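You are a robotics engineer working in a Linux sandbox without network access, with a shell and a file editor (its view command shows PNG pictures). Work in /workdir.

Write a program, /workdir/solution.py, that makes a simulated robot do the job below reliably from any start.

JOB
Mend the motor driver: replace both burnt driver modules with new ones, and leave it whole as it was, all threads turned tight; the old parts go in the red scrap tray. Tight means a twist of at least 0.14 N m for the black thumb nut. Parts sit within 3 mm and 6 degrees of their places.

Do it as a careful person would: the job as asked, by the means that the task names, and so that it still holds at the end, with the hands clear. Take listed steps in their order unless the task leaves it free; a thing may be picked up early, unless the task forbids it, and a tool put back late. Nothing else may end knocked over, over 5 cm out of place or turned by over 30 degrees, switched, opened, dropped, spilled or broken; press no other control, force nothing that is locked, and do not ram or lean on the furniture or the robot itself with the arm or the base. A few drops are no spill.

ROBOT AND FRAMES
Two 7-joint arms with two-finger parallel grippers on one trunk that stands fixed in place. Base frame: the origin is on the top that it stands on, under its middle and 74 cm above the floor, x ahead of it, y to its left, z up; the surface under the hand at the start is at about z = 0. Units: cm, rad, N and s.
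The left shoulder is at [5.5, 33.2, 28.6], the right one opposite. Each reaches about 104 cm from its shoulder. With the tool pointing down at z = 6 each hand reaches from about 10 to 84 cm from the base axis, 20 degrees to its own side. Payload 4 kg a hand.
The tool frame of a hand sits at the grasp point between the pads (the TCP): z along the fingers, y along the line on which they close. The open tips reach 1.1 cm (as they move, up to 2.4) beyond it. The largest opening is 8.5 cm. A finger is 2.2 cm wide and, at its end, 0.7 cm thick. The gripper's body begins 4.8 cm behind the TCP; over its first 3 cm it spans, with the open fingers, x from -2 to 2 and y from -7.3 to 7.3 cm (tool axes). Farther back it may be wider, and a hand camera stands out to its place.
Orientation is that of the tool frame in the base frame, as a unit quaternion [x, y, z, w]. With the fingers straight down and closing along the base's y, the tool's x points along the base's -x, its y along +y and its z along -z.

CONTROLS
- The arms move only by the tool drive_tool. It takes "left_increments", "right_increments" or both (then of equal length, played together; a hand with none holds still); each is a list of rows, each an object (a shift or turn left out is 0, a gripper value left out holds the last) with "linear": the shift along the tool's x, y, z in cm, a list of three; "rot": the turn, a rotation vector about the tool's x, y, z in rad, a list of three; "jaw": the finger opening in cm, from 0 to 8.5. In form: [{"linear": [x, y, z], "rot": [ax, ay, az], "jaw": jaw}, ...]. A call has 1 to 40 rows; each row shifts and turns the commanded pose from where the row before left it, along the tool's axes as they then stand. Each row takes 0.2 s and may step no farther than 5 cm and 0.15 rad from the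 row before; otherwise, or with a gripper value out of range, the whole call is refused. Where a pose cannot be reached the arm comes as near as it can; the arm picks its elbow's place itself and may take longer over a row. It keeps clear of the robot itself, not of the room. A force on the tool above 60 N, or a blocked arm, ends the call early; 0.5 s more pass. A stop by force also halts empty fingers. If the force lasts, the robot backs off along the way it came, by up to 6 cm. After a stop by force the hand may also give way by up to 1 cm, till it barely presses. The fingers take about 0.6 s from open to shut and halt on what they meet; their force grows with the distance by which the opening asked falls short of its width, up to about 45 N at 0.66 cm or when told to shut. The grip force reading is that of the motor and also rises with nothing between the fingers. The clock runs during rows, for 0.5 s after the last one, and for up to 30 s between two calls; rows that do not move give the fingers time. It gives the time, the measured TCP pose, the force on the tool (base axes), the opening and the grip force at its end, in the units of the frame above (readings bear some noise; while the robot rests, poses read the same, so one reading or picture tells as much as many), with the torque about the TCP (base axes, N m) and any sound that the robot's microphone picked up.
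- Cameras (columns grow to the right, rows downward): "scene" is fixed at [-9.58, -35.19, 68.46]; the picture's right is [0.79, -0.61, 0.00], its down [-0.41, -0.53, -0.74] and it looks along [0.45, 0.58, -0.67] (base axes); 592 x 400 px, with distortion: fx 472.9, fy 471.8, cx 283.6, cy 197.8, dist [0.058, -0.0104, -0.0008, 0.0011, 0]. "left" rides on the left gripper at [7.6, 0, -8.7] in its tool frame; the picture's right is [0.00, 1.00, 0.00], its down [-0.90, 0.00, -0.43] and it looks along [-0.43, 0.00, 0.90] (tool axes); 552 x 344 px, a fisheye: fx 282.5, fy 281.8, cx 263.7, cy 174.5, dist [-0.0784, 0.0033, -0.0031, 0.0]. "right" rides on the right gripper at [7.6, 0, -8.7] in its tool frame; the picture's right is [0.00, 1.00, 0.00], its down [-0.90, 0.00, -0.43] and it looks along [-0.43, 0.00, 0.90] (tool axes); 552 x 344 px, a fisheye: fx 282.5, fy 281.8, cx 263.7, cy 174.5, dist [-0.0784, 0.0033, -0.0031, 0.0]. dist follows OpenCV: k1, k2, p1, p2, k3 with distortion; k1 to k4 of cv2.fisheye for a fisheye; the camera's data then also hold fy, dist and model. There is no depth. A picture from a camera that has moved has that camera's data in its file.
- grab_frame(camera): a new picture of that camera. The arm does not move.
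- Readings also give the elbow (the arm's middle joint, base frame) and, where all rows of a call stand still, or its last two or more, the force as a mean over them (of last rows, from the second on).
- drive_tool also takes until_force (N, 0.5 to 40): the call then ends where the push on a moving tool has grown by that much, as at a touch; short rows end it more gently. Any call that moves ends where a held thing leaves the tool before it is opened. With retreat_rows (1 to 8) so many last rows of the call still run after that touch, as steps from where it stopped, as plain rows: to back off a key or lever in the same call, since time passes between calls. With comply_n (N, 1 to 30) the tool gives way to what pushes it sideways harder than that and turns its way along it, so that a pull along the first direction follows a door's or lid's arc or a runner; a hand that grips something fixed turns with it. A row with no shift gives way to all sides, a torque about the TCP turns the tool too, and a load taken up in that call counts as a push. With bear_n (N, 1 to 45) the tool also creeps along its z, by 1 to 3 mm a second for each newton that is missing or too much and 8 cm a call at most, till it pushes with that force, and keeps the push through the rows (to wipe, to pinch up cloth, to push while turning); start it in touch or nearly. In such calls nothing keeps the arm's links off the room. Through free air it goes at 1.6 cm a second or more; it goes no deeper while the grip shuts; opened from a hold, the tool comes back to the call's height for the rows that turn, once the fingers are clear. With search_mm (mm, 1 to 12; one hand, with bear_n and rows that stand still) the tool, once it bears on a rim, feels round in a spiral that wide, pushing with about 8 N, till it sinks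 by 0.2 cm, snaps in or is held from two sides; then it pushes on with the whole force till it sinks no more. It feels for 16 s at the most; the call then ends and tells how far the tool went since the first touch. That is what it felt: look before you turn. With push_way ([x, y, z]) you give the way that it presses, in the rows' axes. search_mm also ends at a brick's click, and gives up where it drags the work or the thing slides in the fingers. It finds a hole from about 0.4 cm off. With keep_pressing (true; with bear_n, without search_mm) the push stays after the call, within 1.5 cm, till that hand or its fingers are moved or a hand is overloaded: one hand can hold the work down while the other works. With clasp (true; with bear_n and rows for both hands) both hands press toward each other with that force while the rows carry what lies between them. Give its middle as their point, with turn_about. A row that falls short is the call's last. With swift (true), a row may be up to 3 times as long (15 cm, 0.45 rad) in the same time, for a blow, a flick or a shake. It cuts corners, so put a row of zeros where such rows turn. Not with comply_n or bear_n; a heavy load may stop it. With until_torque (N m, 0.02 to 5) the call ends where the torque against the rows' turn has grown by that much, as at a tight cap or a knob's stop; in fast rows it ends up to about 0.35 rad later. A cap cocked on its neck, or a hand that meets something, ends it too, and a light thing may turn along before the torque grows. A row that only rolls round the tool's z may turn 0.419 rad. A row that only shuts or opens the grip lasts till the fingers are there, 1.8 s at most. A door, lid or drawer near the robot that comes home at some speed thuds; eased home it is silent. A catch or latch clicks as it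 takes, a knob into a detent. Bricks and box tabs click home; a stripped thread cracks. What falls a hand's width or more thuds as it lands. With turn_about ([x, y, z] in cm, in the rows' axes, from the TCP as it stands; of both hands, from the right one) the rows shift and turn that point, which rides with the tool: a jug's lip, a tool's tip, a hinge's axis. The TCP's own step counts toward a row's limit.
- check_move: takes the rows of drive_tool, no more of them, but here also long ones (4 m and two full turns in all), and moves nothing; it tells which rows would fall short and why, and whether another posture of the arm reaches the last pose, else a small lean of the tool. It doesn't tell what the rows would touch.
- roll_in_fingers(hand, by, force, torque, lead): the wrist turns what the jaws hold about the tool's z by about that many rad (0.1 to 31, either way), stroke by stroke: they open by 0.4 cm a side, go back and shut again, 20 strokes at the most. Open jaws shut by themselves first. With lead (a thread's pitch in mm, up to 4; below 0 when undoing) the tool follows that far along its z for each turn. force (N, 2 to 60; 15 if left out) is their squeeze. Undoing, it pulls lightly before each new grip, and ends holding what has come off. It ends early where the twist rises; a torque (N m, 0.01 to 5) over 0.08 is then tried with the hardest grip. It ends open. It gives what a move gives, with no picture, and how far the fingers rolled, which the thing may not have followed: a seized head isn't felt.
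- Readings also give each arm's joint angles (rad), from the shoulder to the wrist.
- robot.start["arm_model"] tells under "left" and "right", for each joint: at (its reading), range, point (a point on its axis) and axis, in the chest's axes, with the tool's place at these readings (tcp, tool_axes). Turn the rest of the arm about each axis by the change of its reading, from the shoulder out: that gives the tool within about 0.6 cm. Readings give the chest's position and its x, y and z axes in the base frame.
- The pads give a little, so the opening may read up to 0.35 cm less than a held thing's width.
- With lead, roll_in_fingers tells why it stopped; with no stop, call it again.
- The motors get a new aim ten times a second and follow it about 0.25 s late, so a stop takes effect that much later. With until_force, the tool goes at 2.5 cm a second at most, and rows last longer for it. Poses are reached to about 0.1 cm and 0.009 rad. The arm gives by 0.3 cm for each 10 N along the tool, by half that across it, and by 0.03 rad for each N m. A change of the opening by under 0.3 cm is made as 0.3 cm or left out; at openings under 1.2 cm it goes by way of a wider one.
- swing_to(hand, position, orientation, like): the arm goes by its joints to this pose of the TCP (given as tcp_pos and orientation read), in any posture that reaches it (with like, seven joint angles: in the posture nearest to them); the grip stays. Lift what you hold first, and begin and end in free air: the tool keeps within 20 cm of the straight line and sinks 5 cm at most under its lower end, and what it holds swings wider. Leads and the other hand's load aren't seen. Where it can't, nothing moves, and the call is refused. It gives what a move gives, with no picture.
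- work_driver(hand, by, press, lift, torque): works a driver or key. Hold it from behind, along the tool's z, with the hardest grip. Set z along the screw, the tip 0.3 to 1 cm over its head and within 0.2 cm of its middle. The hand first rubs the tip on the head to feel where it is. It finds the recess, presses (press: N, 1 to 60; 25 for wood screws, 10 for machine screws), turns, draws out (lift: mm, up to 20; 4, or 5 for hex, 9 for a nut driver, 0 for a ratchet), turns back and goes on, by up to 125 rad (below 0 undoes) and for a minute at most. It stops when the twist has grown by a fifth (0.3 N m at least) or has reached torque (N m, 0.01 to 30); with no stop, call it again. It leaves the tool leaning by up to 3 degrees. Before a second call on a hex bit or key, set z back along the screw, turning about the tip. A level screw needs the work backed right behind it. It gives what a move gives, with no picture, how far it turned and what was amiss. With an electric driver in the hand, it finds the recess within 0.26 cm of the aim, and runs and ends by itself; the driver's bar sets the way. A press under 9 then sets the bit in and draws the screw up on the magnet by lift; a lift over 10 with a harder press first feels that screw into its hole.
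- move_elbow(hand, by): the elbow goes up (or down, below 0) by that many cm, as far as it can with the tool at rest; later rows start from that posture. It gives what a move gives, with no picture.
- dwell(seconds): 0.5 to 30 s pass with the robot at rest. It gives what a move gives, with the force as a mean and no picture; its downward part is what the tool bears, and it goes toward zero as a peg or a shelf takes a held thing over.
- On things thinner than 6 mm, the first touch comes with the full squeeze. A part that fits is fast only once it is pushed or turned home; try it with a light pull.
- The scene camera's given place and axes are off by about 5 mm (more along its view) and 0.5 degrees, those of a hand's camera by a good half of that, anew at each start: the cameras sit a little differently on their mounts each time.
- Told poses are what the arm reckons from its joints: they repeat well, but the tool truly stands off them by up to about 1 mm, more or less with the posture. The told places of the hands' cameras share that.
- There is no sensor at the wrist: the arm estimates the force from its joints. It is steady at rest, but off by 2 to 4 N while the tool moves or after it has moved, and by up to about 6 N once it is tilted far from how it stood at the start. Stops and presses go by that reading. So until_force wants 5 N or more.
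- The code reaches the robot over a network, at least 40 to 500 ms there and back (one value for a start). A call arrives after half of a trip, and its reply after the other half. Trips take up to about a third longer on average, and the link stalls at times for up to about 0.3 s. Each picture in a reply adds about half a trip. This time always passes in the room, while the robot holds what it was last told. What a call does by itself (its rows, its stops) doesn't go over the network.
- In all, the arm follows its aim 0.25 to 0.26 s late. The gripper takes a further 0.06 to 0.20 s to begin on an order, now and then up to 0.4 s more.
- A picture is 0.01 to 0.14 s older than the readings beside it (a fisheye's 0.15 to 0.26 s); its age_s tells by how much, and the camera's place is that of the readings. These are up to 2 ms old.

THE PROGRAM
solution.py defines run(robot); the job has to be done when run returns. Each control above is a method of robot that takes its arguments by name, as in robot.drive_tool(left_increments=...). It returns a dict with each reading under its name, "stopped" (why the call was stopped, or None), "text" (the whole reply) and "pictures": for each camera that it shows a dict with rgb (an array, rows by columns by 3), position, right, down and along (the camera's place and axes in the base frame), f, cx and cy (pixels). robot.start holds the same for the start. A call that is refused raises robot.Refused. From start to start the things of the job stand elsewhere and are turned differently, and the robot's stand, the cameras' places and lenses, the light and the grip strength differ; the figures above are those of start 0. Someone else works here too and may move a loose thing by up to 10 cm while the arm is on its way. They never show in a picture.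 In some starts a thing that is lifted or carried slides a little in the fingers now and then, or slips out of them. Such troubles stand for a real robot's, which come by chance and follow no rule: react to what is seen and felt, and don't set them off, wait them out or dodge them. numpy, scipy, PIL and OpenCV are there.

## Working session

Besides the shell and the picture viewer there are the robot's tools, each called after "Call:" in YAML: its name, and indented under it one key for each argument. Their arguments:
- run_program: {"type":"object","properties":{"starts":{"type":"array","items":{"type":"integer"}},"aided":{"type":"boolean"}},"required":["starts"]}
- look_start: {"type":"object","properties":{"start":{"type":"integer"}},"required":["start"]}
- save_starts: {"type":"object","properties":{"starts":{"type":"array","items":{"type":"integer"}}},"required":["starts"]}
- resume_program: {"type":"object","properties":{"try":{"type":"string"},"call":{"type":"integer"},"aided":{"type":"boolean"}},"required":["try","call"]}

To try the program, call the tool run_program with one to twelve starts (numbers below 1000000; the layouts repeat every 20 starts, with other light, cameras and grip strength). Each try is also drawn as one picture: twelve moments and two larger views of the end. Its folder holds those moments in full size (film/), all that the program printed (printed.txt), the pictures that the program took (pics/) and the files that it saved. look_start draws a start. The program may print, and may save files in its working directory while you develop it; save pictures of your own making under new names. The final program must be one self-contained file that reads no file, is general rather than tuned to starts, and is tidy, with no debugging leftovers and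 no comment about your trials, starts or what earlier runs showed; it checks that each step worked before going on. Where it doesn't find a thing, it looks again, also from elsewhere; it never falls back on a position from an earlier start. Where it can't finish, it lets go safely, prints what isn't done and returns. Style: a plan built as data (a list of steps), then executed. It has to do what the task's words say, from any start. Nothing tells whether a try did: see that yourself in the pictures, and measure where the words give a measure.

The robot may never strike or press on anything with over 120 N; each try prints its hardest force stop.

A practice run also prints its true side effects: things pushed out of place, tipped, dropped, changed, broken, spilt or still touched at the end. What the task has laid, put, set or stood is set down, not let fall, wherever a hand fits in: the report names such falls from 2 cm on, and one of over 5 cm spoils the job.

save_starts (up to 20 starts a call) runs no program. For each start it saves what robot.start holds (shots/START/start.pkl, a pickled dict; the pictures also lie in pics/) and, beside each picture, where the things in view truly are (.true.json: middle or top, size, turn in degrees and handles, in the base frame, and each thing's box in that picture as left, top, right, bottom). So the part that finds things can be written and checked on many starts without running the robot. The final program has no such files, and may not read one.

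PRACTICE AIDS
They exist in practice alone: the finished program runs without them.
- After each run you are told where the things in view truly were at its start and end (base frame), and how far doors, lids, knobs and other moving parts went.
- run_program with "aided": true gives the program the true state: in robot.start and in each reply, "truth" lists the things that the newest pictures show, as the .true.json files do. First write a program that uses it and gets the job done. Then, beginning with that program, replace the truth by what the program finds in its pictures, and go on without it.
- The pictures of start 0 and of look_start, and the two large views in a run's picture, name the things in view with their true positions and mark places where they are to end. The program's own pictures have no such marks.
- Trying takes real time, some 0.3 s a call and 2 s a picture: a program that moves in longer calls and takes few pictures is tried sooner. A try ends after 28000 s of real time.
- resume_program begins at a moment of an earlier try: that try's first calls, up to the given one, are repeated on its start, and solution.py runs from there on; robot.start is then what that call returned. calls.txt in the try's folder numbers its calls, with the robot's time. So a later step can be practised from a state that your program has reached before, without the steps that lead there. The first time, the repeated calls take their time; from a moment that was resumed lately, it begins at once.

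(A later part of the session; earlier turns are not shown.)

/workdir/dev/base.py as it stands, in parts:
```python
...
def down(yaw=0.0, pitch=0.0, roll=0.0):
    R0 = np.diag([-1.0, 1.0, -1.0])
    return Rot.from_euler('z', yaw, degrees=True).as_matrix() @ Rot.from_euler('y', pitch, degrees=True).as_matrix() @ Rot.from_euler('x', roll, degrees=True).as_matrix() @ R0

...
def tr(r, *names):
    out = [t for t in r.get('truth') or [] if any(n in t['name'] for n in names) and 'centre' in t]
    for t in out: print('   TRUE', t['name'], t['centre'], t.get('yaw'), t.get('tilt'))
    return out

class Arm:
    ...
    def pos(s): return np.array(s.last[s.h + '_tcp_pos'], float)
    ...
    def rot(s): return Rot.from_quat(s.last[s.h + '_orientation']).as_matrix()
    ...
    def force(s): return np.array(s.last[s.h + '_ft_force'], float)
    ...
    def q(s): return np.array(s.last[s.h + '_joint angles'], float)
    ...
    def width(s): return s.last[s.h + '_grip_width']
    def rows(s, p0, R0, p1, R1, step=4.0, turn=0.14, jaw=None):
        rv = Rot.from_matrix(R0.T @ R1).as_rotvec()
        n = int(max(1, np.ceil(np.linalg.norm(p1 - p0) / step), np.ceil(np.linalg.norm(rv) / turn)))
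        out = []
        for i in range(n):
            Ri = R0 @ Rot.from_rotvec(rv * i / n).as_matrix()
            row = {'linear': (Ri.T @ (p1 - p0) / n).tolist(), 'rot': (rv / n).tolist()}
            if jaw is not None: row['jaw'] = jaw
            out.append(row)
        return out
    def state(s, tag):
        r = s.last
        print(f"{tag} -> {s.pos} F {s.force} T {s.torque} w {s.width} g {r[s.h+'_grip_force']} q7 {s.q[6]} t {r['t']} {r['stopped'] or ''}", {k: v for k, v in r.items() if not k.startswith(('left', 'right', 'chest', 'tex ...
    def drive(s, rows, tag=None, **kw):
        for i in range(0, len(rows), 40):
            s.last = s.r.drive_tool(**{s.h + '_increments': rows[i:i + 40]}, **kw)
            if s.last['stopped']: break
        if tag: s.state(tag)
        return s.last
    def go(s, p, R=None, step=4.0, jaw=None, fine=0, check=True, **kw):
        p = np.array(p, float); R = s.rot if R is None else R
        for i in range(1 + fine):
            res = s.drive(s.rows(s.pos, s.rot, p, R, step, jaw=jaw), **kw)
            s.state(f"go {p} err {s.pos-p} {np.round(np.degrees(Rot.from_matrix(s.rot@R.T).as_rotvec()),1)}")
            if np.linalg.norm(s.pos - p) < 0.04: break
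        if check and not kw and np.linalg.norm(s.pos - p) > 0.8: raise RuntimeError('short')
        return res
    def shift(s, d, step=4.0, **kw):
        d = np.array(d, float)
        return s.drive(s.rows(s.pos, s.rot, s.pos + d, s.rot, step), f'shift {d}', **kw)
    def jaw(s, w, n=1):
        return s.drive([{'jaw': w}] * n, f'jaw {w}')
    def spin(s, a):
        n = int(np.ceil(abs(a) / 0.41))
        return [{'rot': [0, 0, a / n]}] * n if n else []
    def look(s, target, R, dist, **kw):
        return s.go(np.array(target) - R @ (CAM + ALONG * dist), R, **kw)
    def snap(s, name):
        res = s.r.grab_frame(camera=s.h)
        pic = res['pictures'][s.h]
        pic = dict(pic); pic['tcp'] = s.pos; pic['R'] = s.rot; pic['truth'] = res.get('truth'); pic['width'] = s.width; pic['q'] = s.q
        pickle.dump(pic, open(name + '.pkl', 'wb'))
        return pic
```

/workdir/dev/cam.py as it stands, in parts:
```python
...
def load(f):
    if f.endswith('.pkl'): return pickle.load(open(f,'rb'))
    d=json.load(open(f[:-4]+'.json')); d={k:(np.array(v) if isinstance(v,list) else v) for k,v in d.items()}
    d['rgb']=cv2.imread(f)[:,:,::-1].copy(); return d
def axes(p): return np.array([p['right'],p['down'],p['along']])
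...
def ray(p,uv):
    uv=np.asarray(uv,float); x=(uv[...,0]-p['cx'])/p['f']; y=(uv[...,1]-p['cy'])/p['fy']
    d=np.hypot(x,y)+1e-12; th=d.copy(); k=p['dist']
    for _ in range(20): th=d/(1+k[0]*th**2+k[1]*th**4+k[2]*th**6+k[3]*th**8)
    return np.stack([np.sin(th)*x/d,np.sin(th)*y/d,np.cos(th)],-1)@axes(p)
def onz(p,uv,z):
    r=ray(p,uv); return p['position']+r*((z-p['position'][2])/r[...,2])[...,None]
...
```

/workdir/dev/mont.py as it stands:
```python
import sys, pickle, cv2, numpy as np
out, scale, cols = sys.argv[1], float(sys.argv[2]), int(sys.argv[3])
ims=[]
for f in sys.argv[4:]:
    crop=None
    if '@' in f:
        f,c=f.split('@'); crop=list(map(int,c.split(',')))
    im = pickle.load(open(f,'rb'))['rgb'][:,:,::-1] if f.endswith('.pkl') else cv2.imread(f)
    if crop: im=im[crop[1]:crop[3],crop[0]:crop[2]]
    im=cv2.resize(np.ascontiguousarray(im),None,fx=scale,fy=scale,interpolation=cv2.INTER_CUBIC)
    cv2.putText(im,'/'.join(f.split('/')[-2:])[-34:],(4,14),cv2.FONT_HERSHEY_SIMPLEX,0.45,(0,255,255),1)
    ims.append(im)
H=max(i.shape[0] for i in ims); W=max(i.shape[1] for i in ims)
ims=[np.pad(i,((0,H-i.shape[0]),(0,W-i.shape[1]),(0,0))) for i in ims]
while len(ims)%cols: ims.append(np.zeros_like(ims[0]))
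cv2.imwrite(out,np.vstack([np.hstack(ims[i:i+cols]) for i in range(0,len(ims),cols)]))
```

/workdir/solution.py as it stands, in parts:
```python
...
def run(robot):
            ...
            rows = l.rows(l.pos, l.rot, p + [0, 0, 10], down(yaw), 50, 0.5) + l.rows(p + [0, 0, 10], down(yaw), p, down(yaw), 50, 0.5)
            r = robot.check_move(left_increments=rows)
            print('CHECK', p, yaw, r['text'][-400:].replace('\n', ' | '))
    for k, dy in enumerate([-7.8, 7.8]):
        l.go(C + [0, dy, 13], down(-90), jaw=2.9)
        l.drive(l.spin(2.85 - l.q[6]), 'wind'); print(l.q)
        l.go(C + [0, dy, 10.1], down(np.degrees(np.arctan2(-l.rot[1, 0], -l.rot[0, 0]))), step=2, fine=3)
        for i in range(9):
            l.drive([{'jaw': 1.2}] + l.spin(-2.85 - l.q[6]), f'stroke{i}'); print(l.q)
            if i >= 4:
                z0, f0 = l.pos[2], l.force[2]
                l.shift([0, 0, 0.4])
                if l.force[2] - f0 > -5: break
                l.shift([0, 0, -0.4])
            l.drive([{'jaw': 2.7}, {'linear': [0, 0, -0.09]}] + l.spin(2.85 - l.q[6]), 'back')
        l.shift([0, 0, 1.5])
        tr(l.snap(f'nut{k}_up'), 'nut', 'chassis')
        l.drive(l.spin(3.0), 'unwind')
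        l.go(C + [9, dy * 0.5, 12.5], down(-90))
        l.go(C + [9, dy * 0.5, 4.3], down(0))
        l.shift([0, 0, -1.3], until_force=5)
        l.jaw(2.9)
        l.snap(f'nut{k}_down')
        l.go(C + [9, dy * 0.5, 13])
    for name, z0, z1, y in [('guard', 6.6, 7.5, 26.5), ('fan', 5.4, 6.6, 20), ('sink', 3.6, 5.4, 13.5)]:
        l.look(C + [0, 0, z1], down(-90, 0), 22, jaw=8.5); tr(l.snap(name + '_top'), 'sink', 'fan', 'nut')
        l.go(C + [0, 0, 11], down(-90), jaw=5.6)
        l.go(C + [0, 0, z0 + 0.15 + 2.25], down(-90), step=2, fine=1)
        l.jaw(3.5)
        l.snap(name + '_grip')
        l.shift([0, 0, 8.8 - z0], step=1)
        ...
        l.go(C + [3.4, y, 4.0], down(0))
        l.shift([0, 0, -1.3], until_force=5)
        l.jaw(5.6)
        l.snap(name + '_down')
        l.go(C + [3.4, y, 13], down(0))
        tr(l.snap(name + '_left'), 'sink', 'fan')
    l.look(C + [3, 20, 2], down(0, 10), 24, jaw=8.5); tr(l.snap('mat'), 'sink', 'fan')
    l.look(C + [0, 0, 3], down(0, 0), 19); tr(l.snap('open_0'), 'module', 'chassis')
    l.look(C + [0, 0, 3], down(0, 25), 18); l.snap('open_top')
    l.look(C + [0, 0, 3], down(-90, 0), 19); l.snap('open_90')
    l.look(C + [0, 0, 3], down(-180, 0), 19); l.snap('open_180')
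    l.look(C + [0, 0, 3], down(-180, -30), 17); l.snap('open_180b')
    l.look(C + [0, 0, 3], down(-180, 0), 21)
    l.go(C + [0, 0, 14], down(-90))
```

View /workdir/runs/005_start9/film.png

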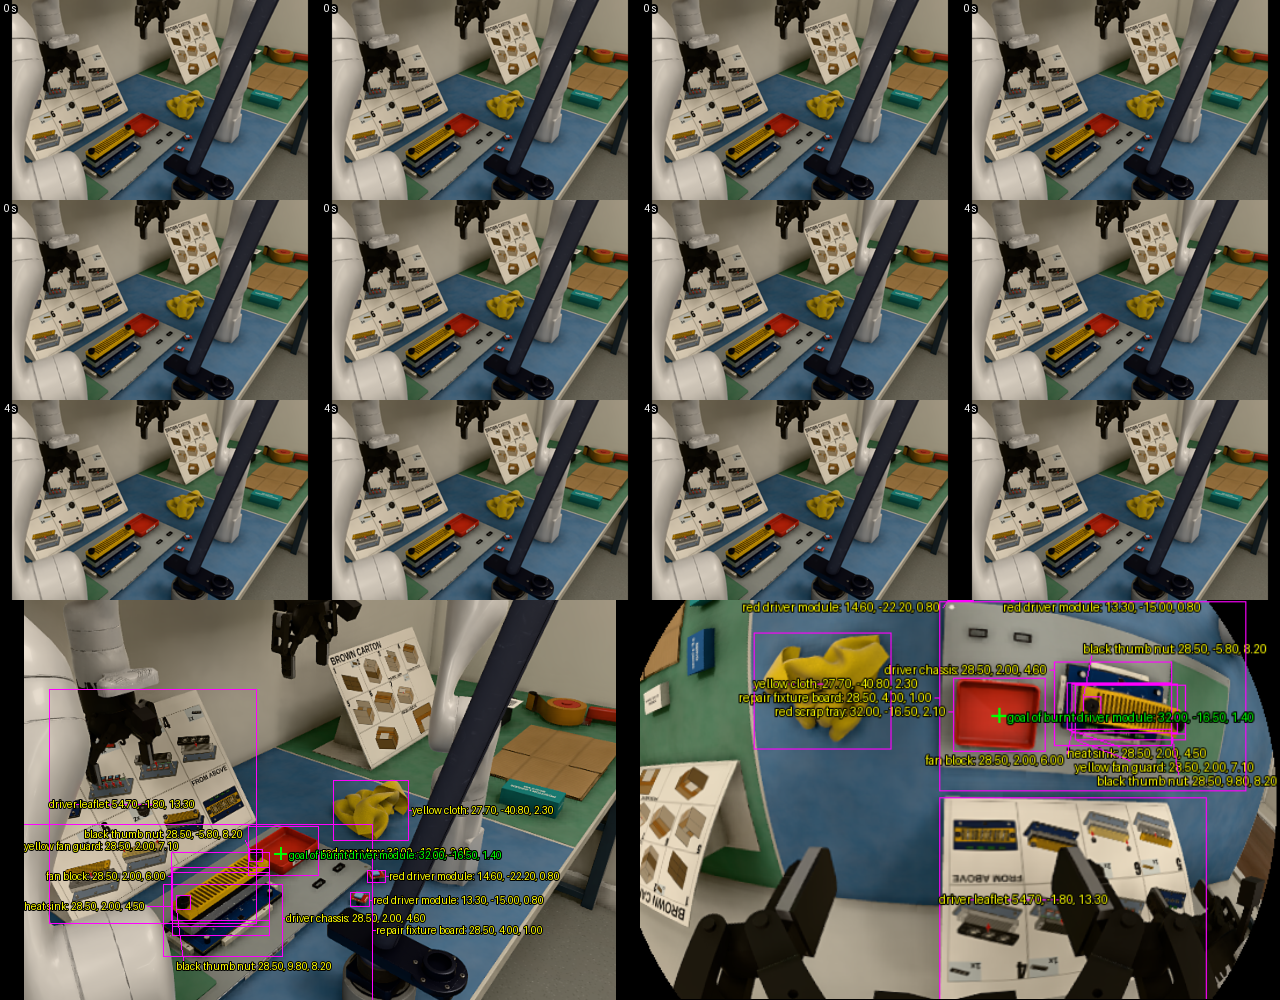

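```bash
cd /workdir; cat > dev/e5.py <<'EOF'
def run(robot):
    a = Arm(robot, 'right'); l = Arm(robot, 'left')
    l.go([36, 14, 20], down(-90))
    l.go([36, 0, 20], down(-90, -60)); l.snap('u0')
    l.go([36, -8, 26], down(-90, -100)); l.snap('u1')
    l.go([36, -8, 30], down(-90, -135), check=False); l.snap('u2')
    l.go([40, 0, 30], down(-50, -135), check=False); l.snap('u3')
EOF
cat dev/base.py dev/e5.py > solution.py; python3 dev/mont.py tmp/a.png 1 3 shots/{14,17,11,13,18,16}/pics/000_scene.png
```

```text
(no output)
```

View /workdir/tmp/a.png

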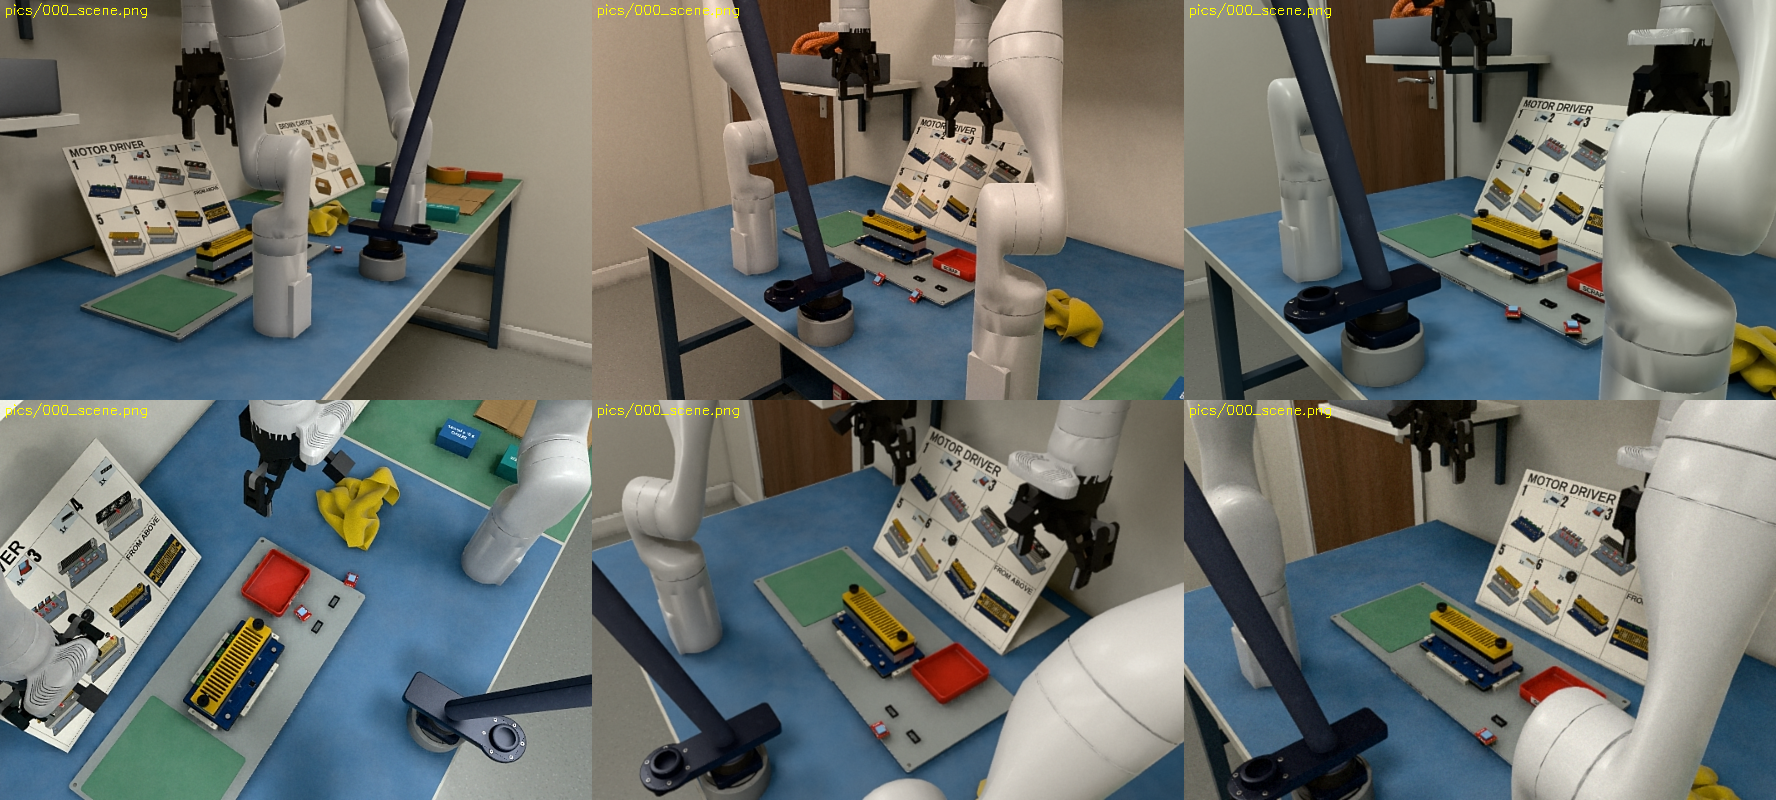

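Call:
run_program:
  starts: [9]

```text
start 9: the program crashed; ended at 4 s after 1 calls; force stops 0; side effects: none; picture: runs/006_start9/film.png
truly, at the start (base frame, cm): heat sink middle [28.5, 2.0, 4.5], turned -90.0 degrees; fan block middle [28.5, 2.0, 6.0], turned -90.0 degrees; yellow fan guard middle [28.5, 2.0, 7.1], turned -90.0 degrees; red driver module middle [13.3, -15.0, 0.8], turned -76.0 degrees; red driver module middle [14.6, -22.2, 0.8], turned -39.0 degrees; black thumb nut middle [28.5, 9.8, 8.2], turned -90.0 degrees; black thumb nut middle [28.5, -5.8, 8.2], turned -90.0 degrees; red scrap tray top [32.0, -16.5, 1.4], turned -90.0 degrees; driver leaflet middle [54.7, -1.8, 13.3], turned -89.0 degrees; driver chassis middle [28.5, 2.0, 4.6], turned -90.0 degrees; repair fixture board middle [28.5, 4.0, 1.0], turned -90.0 degrees; red scrap tray middle [32.0, -16.5, 2.1], turned -90.0 degrees; yellow cloth middle [27.7, -40.8, 2.3], its own corners [[37.1, -39.8, 0.1], [33.1, -46.1, 0.1], [22.2, -44.9, 0.1], [24.7, -31.2, 1.0]], 22% lying open
truly, at the end (base frame, cm): heat sink middle [28.5, 2.0, 4.5], turned -90.0 degrees; fan block middle [28.5, 2.0, 6.0], turned -90.0 degrees; yellow fan guard middle [28.5, 2.0, 7.1], turned -90.0 degrees; red driver module middle [13.3, -15.0, 0.8], turned -76.0 degrees; red driver module middle [14.6, -22.2, 0.8], turned -39.0 degrees; black thumb nut middle [28.5, 9.8, 8.2], turned -90.0 degrees; black thumb nut middle [28.5, -5.8, 8.2], turned -90.0 degrees; red scrap tray top [32.0, -16.5, 1.4], turned -90.0 degrees; repair fixture board middle [28.5, 4.0, 1.0], turned -90.0 degrees; driver chassis middle [28.5, 2.0, 4.6], turned -90.0 degrees; driver leaflet middle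 [54.7, -1.8, 13.3], turned -89.0 degrees; red scrap tray middle [32.0, -16.5, 2.1], turned -90.0 degrees; yellow cloth middle [27.7, -40.8, 2.3], its own corners [[37.1, -39.8, 0.1], [33.1, -46.1, 0.1], [22.2, -44.9, 0.1], [24.7, -31.2, 1.0]], 22% lying open
go [36. 14. 20.] err [0.   0.26 1.77] [ 0.2 -1.7  2.4] -> [36.   14.26 21.77] F [-0.5  0.   1. ] T [-0.16 -0.2  -0.12] w 8.53 g 0.0 q7 3.058 t 4.0 stopped in row 12 (left hand): the arm was blocked (upper arm on something outside); the commanded pose is now the measured one {'the left upper arm leant on something, up to 55 N': '', 'hardest press of base, trunk or arm so far': '53 N', 'stops so far': 1}
Traceback (most recent call last):
  File "solution.py", line 78, in run
    l.go([36, 14, 20], down(-90))
    ~~~~^^^^^^^^^^^^^^^^^^^^^^^^^
  File "solution.py", line 58, in go
    if check and not kw and np.linalg.norm(s.pos - p) > 0.8: raise RuntimeError('short')
                                                             ^^^^^^^^^^^^^^^^^^^^^^^^^^^
RuntimeError: short
```

```bash
cd /workdir; cat > dev/e5.py <<'EOF'
def run(robot):
    a = Arm(robot, 'right'); l = Arm(robot, 'left')
    def go(arm, p, R, n):
        arm.go(p, R, check=False); print(arm.q, arm.last[arm.h + '_elbow']); arm.snap(n)
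    go(l, [48, 8, 24], down(0, 0, -60), 'u0')
    go(l, [50, 5, 32], down(0, 0, -110), 'u1')
    go(l, [50, 5, 32], down(-35, 0, -110), 'u2')
    go(l, [46, 5, 34], down(-65, 0, -115), 'u3')
    go(l, [46, 5, 38], down(-85, 0, -130), 'u4')
EOF
cat dev/base.py dev/e5.py > solution.py
```

```text
(no output)
```

Call:
run_program:
  starts: [9]
  aided: true

```text
start 9: the program ran to its end; ended at 6 s after 10 calls; force stops 0; side effects: none; picture: runs/007_start9/film.png
truly, at the start (base frame, cm): heat sink middle [28.5, 2.0, 4.5], turned -90.0 degrees; fan block middle [28.5, 2.0, 6.0], turned -90.0 degrees; yellow fan guard middle [28.5, 2.0, 7.1], turned -90.0 degrees; red driver module middle [13.3, -15.0, 0.8], turned -76.0 degrees; red driver module middle [14.6, -22.2, 0.8], turned -39.0 degrees; black thumb nut middle [28.5, 9.8, 8.2], turned -90.0 degrees; black thumb nut middle [28.5, -5.8, 8.2], turned -90.0 degrees; red scrap tray top [32.0, -16.5, 1.4], turned -90.0 degrees; driver leaflet middle [54.7, -1.8, 13.3], turned -89.0 degrees; driver chassis middle [28.5, 2.0, 4.6], turned -90.0 degrees; repair fixture board middle [28.5, 4.0, 1.0], turned -90.0 degrees; red scrap tray middle [32.0, -16.5, 2.1], turned -90.0 degrees; yellow cloth middle [27.7, -40.8, 2.3], its own corners [[37.1, -39.8, 0.1], [33.1, -46.1, 0.1], [22.2, -44.9, 0.1], [24.7, -31.2, 1.0]], 22% lying open
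truly, at the end (base frame, cm): heat sink middle [28.5, 2.0, 4.5], turned -90.0 degrees; fan block middle [28.5, 2.0, 6.0], turned -90.0 degrees; yellow fan guard middle [28.5, 2.0, 7.1], turned -90.0 degrees; red driver module middle [13.3, -15.0, 0.8], turned -76.0 degrees; red driver module middle [14.6, -22.2, 0.8], turned -39.0 degrees; black thumb nut middle [28.5, 9.8, 8.2], turned -90.0 degrees; black thumb nut middle [28.5, -5.8, 8.2], turned -90.0 degrees; red scrap tray top [32.0, -16.5, 1.4], turned -90.0 degrees; driver leaflet middle [54.7, -1.8, 13.3], turned -89.0 degrees; driver chassis middle [28.5, 2.0, 4.6], turned -90.0 degrees; repair fixture board middle [28.5, 4.0, 1.0], turned -90.0 degrees; red scrap tray middle [32.0, -16.5, 2.1], turned -90.0 degrees; yellow cloth middle [27.7, -40.8, 2.3], its own corners [[37.1, -39.8, 0.1], [33.1, -46.1, 0.1], [22.2, -44.9, 0.1], [24.7, -31.2, 1.0]], 22% lying open
go [48.  8. 24.] err [-0.82 -1.95  1.48] [13.  -2.8 -1.8] -> [47.18  6.05 25.48] F [ 0.1  2.4 -0.8] T [-0.43  0.17  0.06] w 8.53 g 0.0 q7 3.047 t 2.1 stopped in row 8 (left hand): the arm was blocked (forearm on something outside); the commanded pose is now the measured one {'the left forearm leant on something, up to 56 N': '', 'hardest press of base, trunk or arm so far': '56 N', 'stops so far': 1}
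[-0.602  0.714 -1.126  1.826 -0.223  0.672  3.047] [27.8, 49.1, 60.69]
go [50.  5. 32.] err [-2.69 -0.05 -5.05] [59.8 -5.   0. ] -> [47.31  4.95 26.95] F [ 0.9 -1.2  1.8] T [0.15 0.15 0.16] w 8.53 g 0.0 q7 3.049 t 3.3 stopped in row 2 (left hand): the arm was blocked (forearm on something outside); the commanded pose is now the measured one {'the left forearm leant on something, up to 54 N': '', 'hardest press of base, trunk or arm so far': '56 N', 'stops so far': 2}
[-0.632  0.75  -1.197  1.829 -0.209  0.641  3.049] [28.19, 50.4, 59.79]
go [50.  5. 32.] err [-2.98 -0.54 -4.49] [ 54.7 -23.3  30.8] -> [47.02  4.46 27.51] F [ 1.8 -1.1  1.6] T [ 0.08  0.1  -0.12] w 8.53 g 0.1 q7 3.061 t 4.3 stopped in row 2 (left hand): the arm was blocked; the commanded pose is now the measured one {'the left forearm leant on something, up to 25 N': '', 'hardest press of base, trunk or arm so far': '56 N', 'stops so far': 3}
[-0.635  0.766 -1.216  1.822 -0.211  0.651  3.061] [28.59, 50.81, 59.3]
go [46.  5. 34.] err [ 0.83 -0.8  -6.15] [ 51.8 -40.8  56.4] -> [46.83  4.2  27.85] F [ 1.5 -0.6  1.2] T [ 0.17  0.25 -0.14] w 8.53 g 0.1 q7 3.068 t 5.3 stopped in row 2 (left hand): the arm was blocked (forearm on something outside); the commanded pose is now the measured one {'the left forearm leant on something, up to 29 N': '', 'hardest press of base, trunk or arm so far': '56 N', 'stops so far': 4}
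[-0.634  0.78  -1.225  1.812 -0.211  0.667  3.068] [28.91, 51.01, 58.91]
go [46.  5. 38.] err [ 0.02 -1.85 -8.47] [ 51.9 -60.   65.6] -> [46.02  3.15 29.53] F [2.  0.1 2.6] T [ 0.23  0.16 -0.12] w 8.53 g 0.1 q7 3.067 t 6.4 stopped in row 3 (left hand): the arm was blocked (forearm on something outside); the commanded pose is now the measured one {'the left forearm leant on something, up to 87 N': '', 'hardest press of base, trunk or arm so far': '56 N', 'stops so far': 5}
[-0.618  0.853 -1.276  1.74  -0.183  0.771  3.067] [30.97, 52.0, 56.71]
```

```bash
cd /workdir; python3 dev/mont.py tmp/a.png 1 3 runs/007_start9/u?.pkl; python3 -c "
import cv2; im=cv2.imread('tmp/a.png'); cv2.imwrite('tmp/a.png',cv2.rotate(im,cv2.ROTATE_90_CLOCKWISE))"
```

```text
(no output)
```

View /workdir/tmp/a.png

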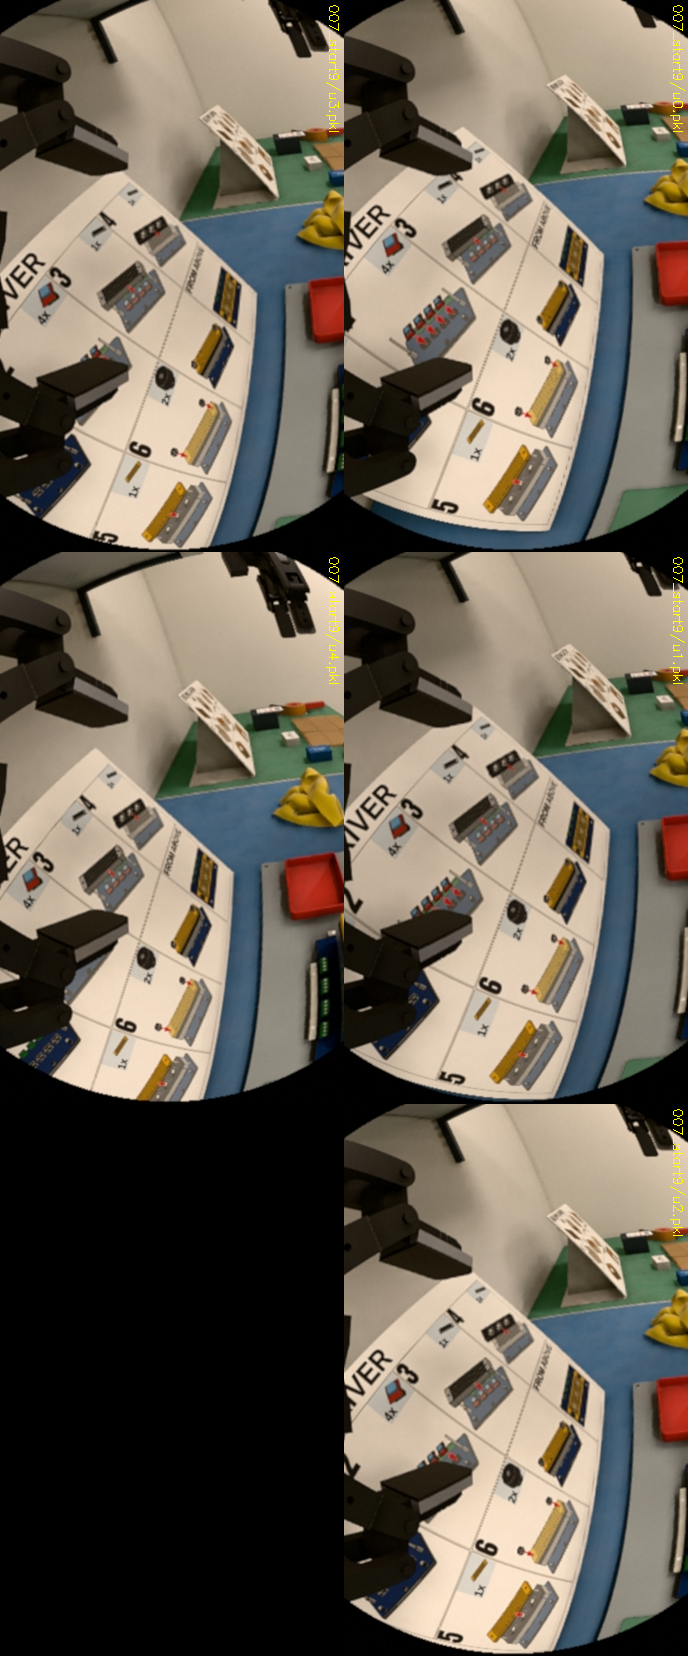

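```bash
cd /workdir; cat > dev/e5.py <<'EOF'
def run(robot):
    a = Arm(robot, 'right'); l = Arm(robot, 'left')
    def go(arm, p, R, n):
        arm.go(p, R, check=False); print(arm.q, arm.last[arm.h + '_elbow']); arm.snap(n)
    go(l, [40, 40, 25], down(0, 0), 'x')
    go(l, [46, 40, 30], down(0, -60), 'u0')
    go(l, [46, 33, 40], down(0, -85), 'u1')
    go(l, [46, 45, 40], down(20, -85), 'u2')
    go(a, [46, -8, 28], down(0, -50), 'x')
    go(a, [48, -10, 38], down(0, -85), 'u3')
    go(a, [48, -25, 38], down(0, -85), 'u4')
    go(a, [48, -15, 44], down(-15, -105), 'u5')
EOF
cat dev/base.py dev/e5.py > solution.py
```

```text
(no output)
```

Call:
run_program:
  starts: [0]
  aided: true

```text
start 0: the program ran to its end; ended at 20 s after 16 calls; force stops 0; side effects: none; picture: runs/008_start0/film.png
truly, at the start (base frame, cm): heat sink middle [33.5, 17.0, 4.5], turned -90.0 degrees; fan block middle [33.5, 17.0, 6.0], turned -90.0 degrees; yellow fan guard middle [33.5, 17.0, 7.1], turned -90.0 degrees; red driver module middle [28.7, -0.7, 1.8], turned 178.0 degrees; red driver module middle [25.3, -12.8, 0.8], turned 86.0 degrees; black thumb nut middle [33.5, 24.8, 8.2], turned -90.0 degrees; black thumb nut middle [33.5, 9.2, 8.2], turned -90.0 degrees; red scrap tray top [37.0, -1.5, 1.4], turned -90.0 degrees; red scrap tray middle [37.0, -1.5, 2.1], turned -90.0 degrees; driver leaflet middle [59.4, 12.9, 13.3], turned -90.0 degrees; repair fixture board middle [33.5, 19.0, 1.0], turned -90.0 degrees; driver chassis middle [33.5, 17.0, 4.6], turned -90.0 degrees; yellow cloth middle [32.7, -25.8, 2.3], its own corners [[42.0, -24.8, 0.1], [38.1, -31.1, 0.1], [27.2, -29.9, 0.1], [29.7, -16.2, 1.0]], 22% lying open
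truly, at the end (base frame, cm): heat sink middle [33.5, 17.0, 4.5], turned -90.0 degrees; fan block middle [33.5, 17.0, 6.0], turned -90.0 degrees; yellow fan guard middle [33.5, 17.0, 7.1], turned -90.0 degrees; red driver module middle [28.7, -0.7, 1.8], turned 178.0 degrees; red driver module middle [25.3, -12.8, 0.8], turned 86.0 degrees; black thumb nut middle [33.5, 24.8, 8.2], turned -90.0 degrees; black thumb nut middle [33.5, 9.2, 8.2], turned -90.0 degrees; red scrap tray top [37.0, -1.5, 1.4], turned -90.0 degrees; driver leaflet middle [59.4, 12.9, 13.3], turned -90.0 degrees; repair fixture board middle [33.5, 19.0, 1.0], turned -90.0 degrees; driver chassis middle [33.5, 17.0, 4.6], turned -90.0 degrees
go [40. 40. 25.] err [ 0.01  0.01 -0.03] [0.  0.  0.2] -> [40.01 40.01 24.97] F [-0.9  0.  -0.2] T [-0.03 -0.21 -0.04] w 8.53 g 0.2 q7 2.653 t 1.3  
[-1.194  0.592 -1.508  1.852  0.614  1.304  2.653] [13.4, 54.69, 63.9]
go [46. 40. 30.] err [-0.25 -0.07 -0.18] [ 0.1  3.  -0.4] -> [45.75 39.93 29.82] F [ 1.  -1.5  0.7] T [-0.15  0.2  -0.11] w 8.53 g 0.0 q7 2.539 t 5.2  
[-2.667  0.162 -2.21   2.527  1.005 -0.356  2.539] [-0.29, 34.51, 70.19]
go [46. 33. 40.] err [-0.24  6.87 -9.99] [ 0.2 27.4 -0.3] -> [45.76 39.87 30.01] F [0.6 0.6 1.2] T [-0.22  0.26 -0.07] w 8.53 g 0.1 q7 2.752 t 7.3  
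[-2.457  0.211 -2.07   2.531  0.784 -0.304  2.752] [-1.32, 37.1, 69.79]
go [46. 45. 40.] err [-0.22 -5.14 -9.88] [ -4.4  27.  -19.8] -> [45.78 39.86 30.12] F [-0.2 -1.4  0.6] T [-0.1   0.14  0.06] w 8.53 g 0.0 q7 2.754 t 9.1  
[-2.464  0.213 -2.08   2.529  0.78  -0.3    2.754] [-1.41, 37.09, 69.81]
go [46. -8. 28.] err [ 0.06 -0.01  0.01] [ 0.2 -0.1 -0.1] -> [46.06 -8.01 28.01] F [ 1.7  4.2 -2.3] T [-0.5   0.11 -0.35] w 8.53 g 0.0 q7 1.148 t 12.1  
[1.239 0.176 0.291 2.178 1.292 0.661 1.148] [9.0, -25.99, 70.0]
go [ 48. -10.  38.] err [ 0.02 -0.02  0.01] [0.  0.3 0. ] -> [ 48.02 -10.02  38.01] F [ 2.1  2.7 -2.3] T [-0.17  0.02 -0.1 ] w 8.53 g 0.1 q7 0.389 t 14.7  
[1.4   0.283 0.347 2.41  1.958 1.19  0.389] [8.61, -21.29, 68.9]
go [ 48. -25.  38.] err [-0.02  9.69  0.  ] [-0.2  0.3 -0.3] -> [ 47.98 -15.31  38.  ] F [ 1.3  3.1 -3.4] T [-0.22 -0.17 -0.39] w 8.53 g 0.1 q7 0.368 t 17.0  
[ 0.923  0.213 -0.098  2.527  2.054  1.299  0.368] [11.81, -26.3, 69.7]
go [ 48. -15.  44.] err [-0.06  0.02  0.03] [ 0.2 -0.2  0.4] -> [ 47.94 -14.98  44.03] F [ 2.2  3.3 -3.1] T [ 0.03 -0.19 -0.27] w 8.53 g 0.0 q7 0.305 t 19.2  
[ 1.059  0.48  -0.047  2.358  1.859  1.78   0.305] [15.9, -16.4, 65.9]
```

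```bash
cd /workdir; python3 dev/mont.py tmp/a.png 1 3 runs/008_start0/u?.pkl
```

```text
(no output)
```

View /workdir/tmp/a.png

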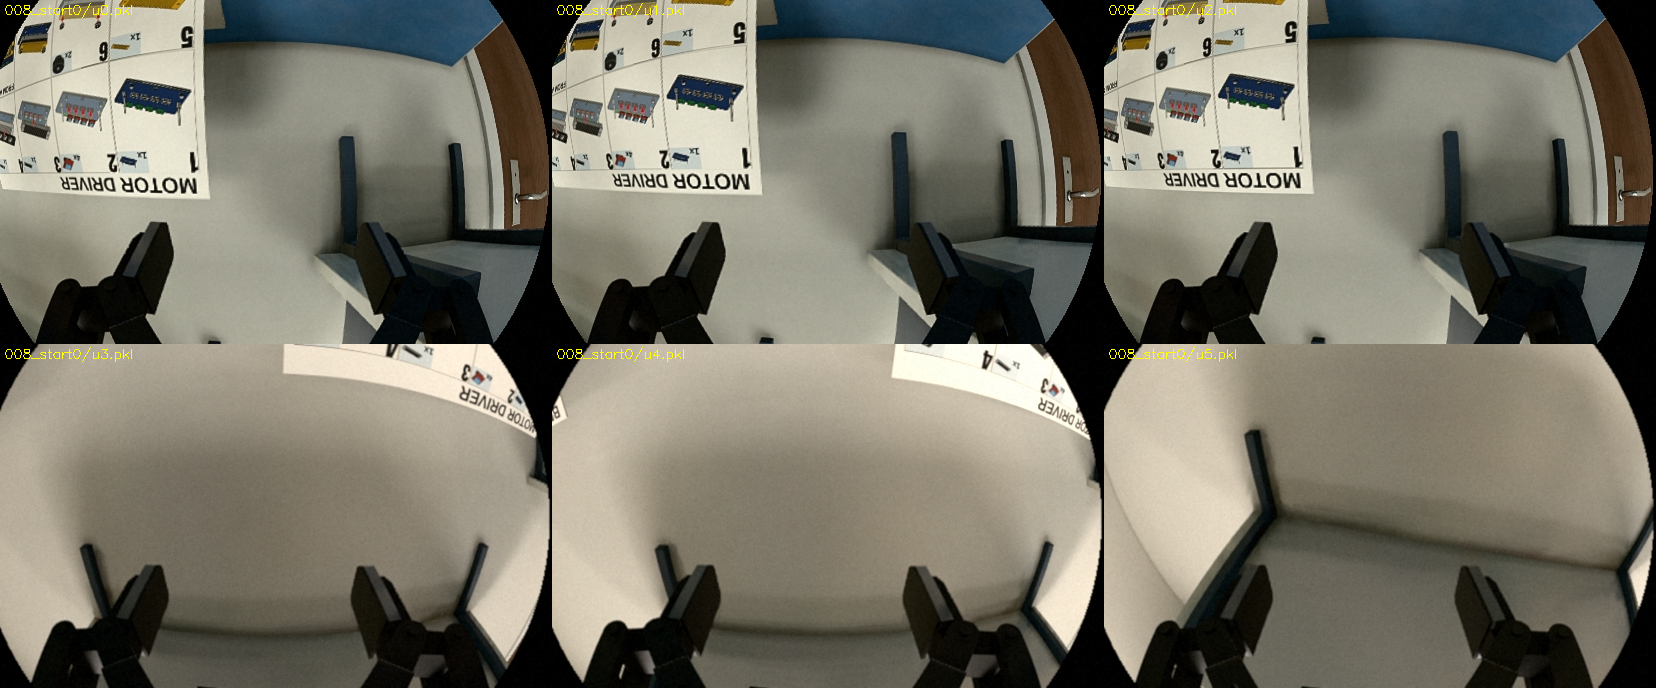

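```bash
cd /workdir/dev; python3 -c "
from cam import *
np.set_printoptions(suppress=True,precision=1)
L=lambda n: load('../runs/008_start0/'+n+'.pkl')
u0,u3,u4,u5=L('u0'),L('u3'),L('u4'),L('u5')
print('table far edge',onz(u0,[[300,41],[400,52],[451,66]],0))
def onx(p,uv,x):
    r=ray(p,uv); return p['position']+r*((x-p['position'][0])/r[...,0])[...,None]
def tri(a,ua,b,ub):
    ra,rb=ray(a,ua),ray(b,ub); t=np.linalg.lstsq(np.c_[ra,-rb],b['position']-a['position'],rcond=None)[0]; return a['position']+t[0]*ra,b['position']+t[1]*rb
print('bracket',tri(u3,[86,201],u5,[1253-1104,87]), tri(u3,[483,200],u4,[1048-552,198]))
for x in (78,):
    print('high junction',onx(u3,[[280,290]],x),onx(u5,[[180,172],[510,226]],x))
    print('low shelf',onx(u0,[[315,255],[345,137],[348,243],[456,144],[463,228],[345,302]],x))
z=onx(u0,[[348,243]],78)[0,2]
print(onz(u0,[[480,272],[470,295]],z))
s=load('../shots/14/pics/000_scene.png')
def ray2(p,uv):
    K=np.array([[p['f'],0,p['cx']],[0,p['fy'],p['cy']],[0,0,1]]); n=cv2.undistortPoints(np.array(uv,float).reshape(-1,1,2),K,p['dist']).reshape(-1,2)
    r=np.c_[n,np.ones(len(n))]@axes(p); return r/np.linalg.norm(r,axis=1)[:,None]
s11=load('../shots/11/pics/000_scene.png'); s2=load('../shots/2/pics/000_scene.png'); s6=load('../shots/6/pics/000_scene.png'); s17=load('../shots/17/pics/000_scene.png')
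for p,uv,C in [(s11,[[1366-1184,57],[1550-1184,57],[1373-1184,17]],(33.5,12)),(s2,[[1329-1184,171],[1272-1184,91]],(33.5,7)),(s14:=s,[[79,115]],(28.5,17))]:
    r=ray2(p,uv)
    for zz in (31,33,35,45): print(zz,p['position']+r*((zz-p['position'][2])/r[:,2])[:,None]-[*C,0])
    print()
"
cd ..; python3 dev/mont.py tmp/a.png 1 3 shots/{6,8,2}/pics/000_scene.png
```

```text
table far edge [[73.9 45.9  0. ]
 [73.7 65.   0. ]
 [74.4 78.9  0. ]]
bracket (array([ 73.9, -40.2,  49.1]), array([ 73.9, -40.1,  49.2])) (array([76.2, 34.8, 50.4]), array([76.2, 34.8, 50.3]))
high junction [[78.  -6.9 69.4]] [[ 78.  -40.5  69.8]
 [ 78.   35.   69.6]]
low shelf [[78.  47.8 35.2]
 [78.  53.2 16.1]
 [78.  53.3 33.5]
 [78.  78.3 16.2]
 [78.  79.1 33.1]
 [78.  53.2 43.8]]
[[49.3 56.  33.5]
 [45.8 51.6 33.5]]
31 [[ 571.7 1082.1   31. ]
 [ 895.7  815.2   31. ]
 [-117.6 -159.5   31. ]]
33 [[ 381.4  738.3   33. ]
 [ 608.2  551.4   33. ]
 [-101.2 -131.    33. ]]
35 [[ 191.1  394.5   35. ]
 [ 320.8  287.7   35. ]
 [ -84.8 -102.5   35. ]]
45 [[ -760.5 -1324.4    45. ]
 [-1116.6 -1031.1    45. ]
 [   -3.     40.1    45. ]]

31 [[13.7 20.5 31. ]
 [36.4  2.7 31. ]]
33 [[11.3 23.5 33. ]
 [32.4  7.  33. ]]
35 [[ 8.9 26.5 35. ]
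 [28.4 11.2 35. ]]
45 [[-3.3 41.5 45. ]
 [ 8.4 32.3 45. ]]

31 [[55.6 -6.8 31. ]]
33 [[35.3  9.3 33. ]]
35 [[15.  25.3 35. ]]
45 [[-86.8 105.6  45. ]]
```

```bash
cd /workdir; python3 - <<'EOF'
s=open('dev/base.py').read()
a=s.index("    def rows(s, p0"); b=s.index("    def state(s")
s=s[:a]+'''    def rows(s, p0, R0, p1, R1, step=4.0, turn=0.14, jaw=None):
        z0, z1 = R0[:, 2], R1[:, 2]
        ax = np.cross(z0, z1); sw = ax / (np.linalg.norm(ax) + 1e-12) * np.arctan2(np.linalg.norm(ax), z0 @ z1)
        M = (Rot.from_rotvec(sw).as_matrix() @ R0).T @ R1
        tw = np.arctan2(M[1, 0], M[0, 0])
        sg = 1 if s.h == 'left' else -1
        sh = np.array([6, 33 * sg])
        az = lambda p, R: np.arctan2(*((p - 31 * R[:, 2])[:2] - sh)[::-1])
        q7 = s.q[6] + sg * (tw + az(p1, R1) - az(p0, R0))
        if abs(q7) > np.pi and (abs(tw) > 0.3 or abs(q7) > 3.4): tw -= sg * 2 * np.pi * np.sign(q7)
        n = int(max(1, np.ceil(np.linalg.norm(p1 - p0) / step), np.ceil((np.linalg.norm(sw) + abs(tw)) / turn)))
        Rs = [Rot.from_rotvec(sw * i / n).as_matrix() @ R0 @ Rot.from_euler('z', tw * i / n).as_matrix() for i in range(n + 1)]
        out = []
        for A, B in zip(Rs, Rs[1:]):
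            row = {'linear': (A.T @ (p1 - p0) / n).tolist(), 'rot': Rot.from_matrix(A.T @ B).as_rotvec().tolist()}
            if jaw is not None: row['jaw'] = jaw
            out.append(row)
        return out
'''+s[b:]
s=s.replace("q7 {s.q[6]} t","q7 {s.q[6]} el {np.round(r[s.h+'_elbow'])} t")
open('dev/base.py','w').write(s)
EOF
cat > dev/e4.py <<'EOF'
def run(robot):
    a = Arm(robot, 'right'); l = Arm(robot, 'left')
    C = np.array(tr(robot.start, 'chassis')[0]['centre']) * [1, 1, 0]
    mods = tr(robot.start, 'module')
    a.go([min(a.pos[0], 40), a.pos[1], 21], down(-40))
    a.go([28, -55, 21], down(-150))
    l.go([min(l.pos[0], 40), l.pos[1], 21], down(40))
    l.go(C + [0, 0, 20], down(90))
    for m in mods:
        for yaw in range(0, 360, 45):
            p = np.array(m['centre']) + [0, 0, 2.6]
            rows = l.rows(l.pos, l.rot, p + [0, 0, 10], down(yaw), 50, 0.5) + [{'linear': [0, 0, 10]}]
            r = robot.check_move(left_increments=rows)
            print('CHECK', p, yaw, r['text'][-300:].replace('\n', ' | '), list(r))
    for k, dy in enumerate([-7.8, 7.8]):
        l.go(C + [0, dy, 13], down(90), jaw=2.9)
        l.drive(l.spin(2.85 - l.q[6]), 'wind'); print(l.q)
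        l.go(C + [0, dy, 10.1], down(np.degrees(np.arctan2(-l.rot[1, 0], -l.rot[0, 0]))), step=2, fine=3)
        for i in range(9):
            l.drive([{'jaw': 1.2}] + l.spin(-2.85 - l.q[6]), f'stroke{i}'); print(l.q)
            if i >= 4:
                z0, f0 = l.pos[2], l.force[2]
                l.shift([0, 0, 0.4])
                if l.force[2] - f0 > -5: break
                l.shift([0, 0, -0.4])
            l.drive([{'jaw': 2.7}, {'linear': [0, 0, -0.09]}] + l.spin(2.85 - l.q[6]), 'back')
        l.shift([0, 0, 1.5])
        tr(l.snap(f'nut{k}_up'), 'nut', 'chassis')
        l.go(C + [9, dy * 0.5, 12.5], down(90))
        l.go(C + [9, dy * 0.5, 4.3], down(90))
        l.shift([0, 0, -1.3], until_force=5)
        l.jaw(2.9)
        l.snap(f'nut{k}_down')
        l.go(C + [9, dy * 0.5, 13])
    for name, z0, z1, y in [('guard', 6.6, 7.5, 25.5), ('fan', 5.4, 6.6, 19.5), ('sink', 3.6, 5.4, 13.5)]:
        l.look(C + [0, 0, z1], down(180, 0), 20, jaw=8.5); tr(l.snap(name + '_top'), 'sink', 'fan', 'nut')
        l.go(C + [0, 0, 11], down(90), jaw=5.4)
        l.go(C + [0, 0, z0 + 0.15 + 2.25], down(90), step=2, fine=1)
        l.jaw(3.5)
        l.snap(name + '_grip')
        l.shift([0, 0, 8.8 - z0], step=1)
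        tr(l.snap(name + '_up'), 'sink', 'fan')
        l.go(C + [2.5, 19, 11.3], down(180))
        l.go(C + [2.5, y, 7.0], down(180))
        l.go(C + [2.5, y, 4.0], down(180))
        l.shift([0, 0, -1.3], until_force=5)
        l.jaw(5.4)
        l.snap(name + '_down')
        l.go(C + [2.5, y, 13], down(180))
        tr(l.snap(name + '_left'), 'sink', 'fan')
    l.look(C + [2.5, 19.5, 2], down(180, 0), 24, jaw=8.5); tr(l.snap('mat'), 'sink', 'fan')
    l.look(C + [0, 0, 3], down(180, 0), 19); tr(l.snap('open_180'), 'module', 'chassis')
    l.look(C + [0, 0, 3], down(180, 25), 18); l.snap('open_top')
    l.look(C + [0, 0, 3], down(90, 0), 19); l.snap('open_90')
    l.look(C + [0, 0, 3], down(270, 0), 19); l.snap('open_270')
    l.look(C + [0, 0, 3], down(20, 0), 19); l.snap('open_20')
    l.go(C + [0, 0, 12], down(90))
EOF
cat dev/base.py dev/e4.py > solution.py
```

```text
(no output)
```

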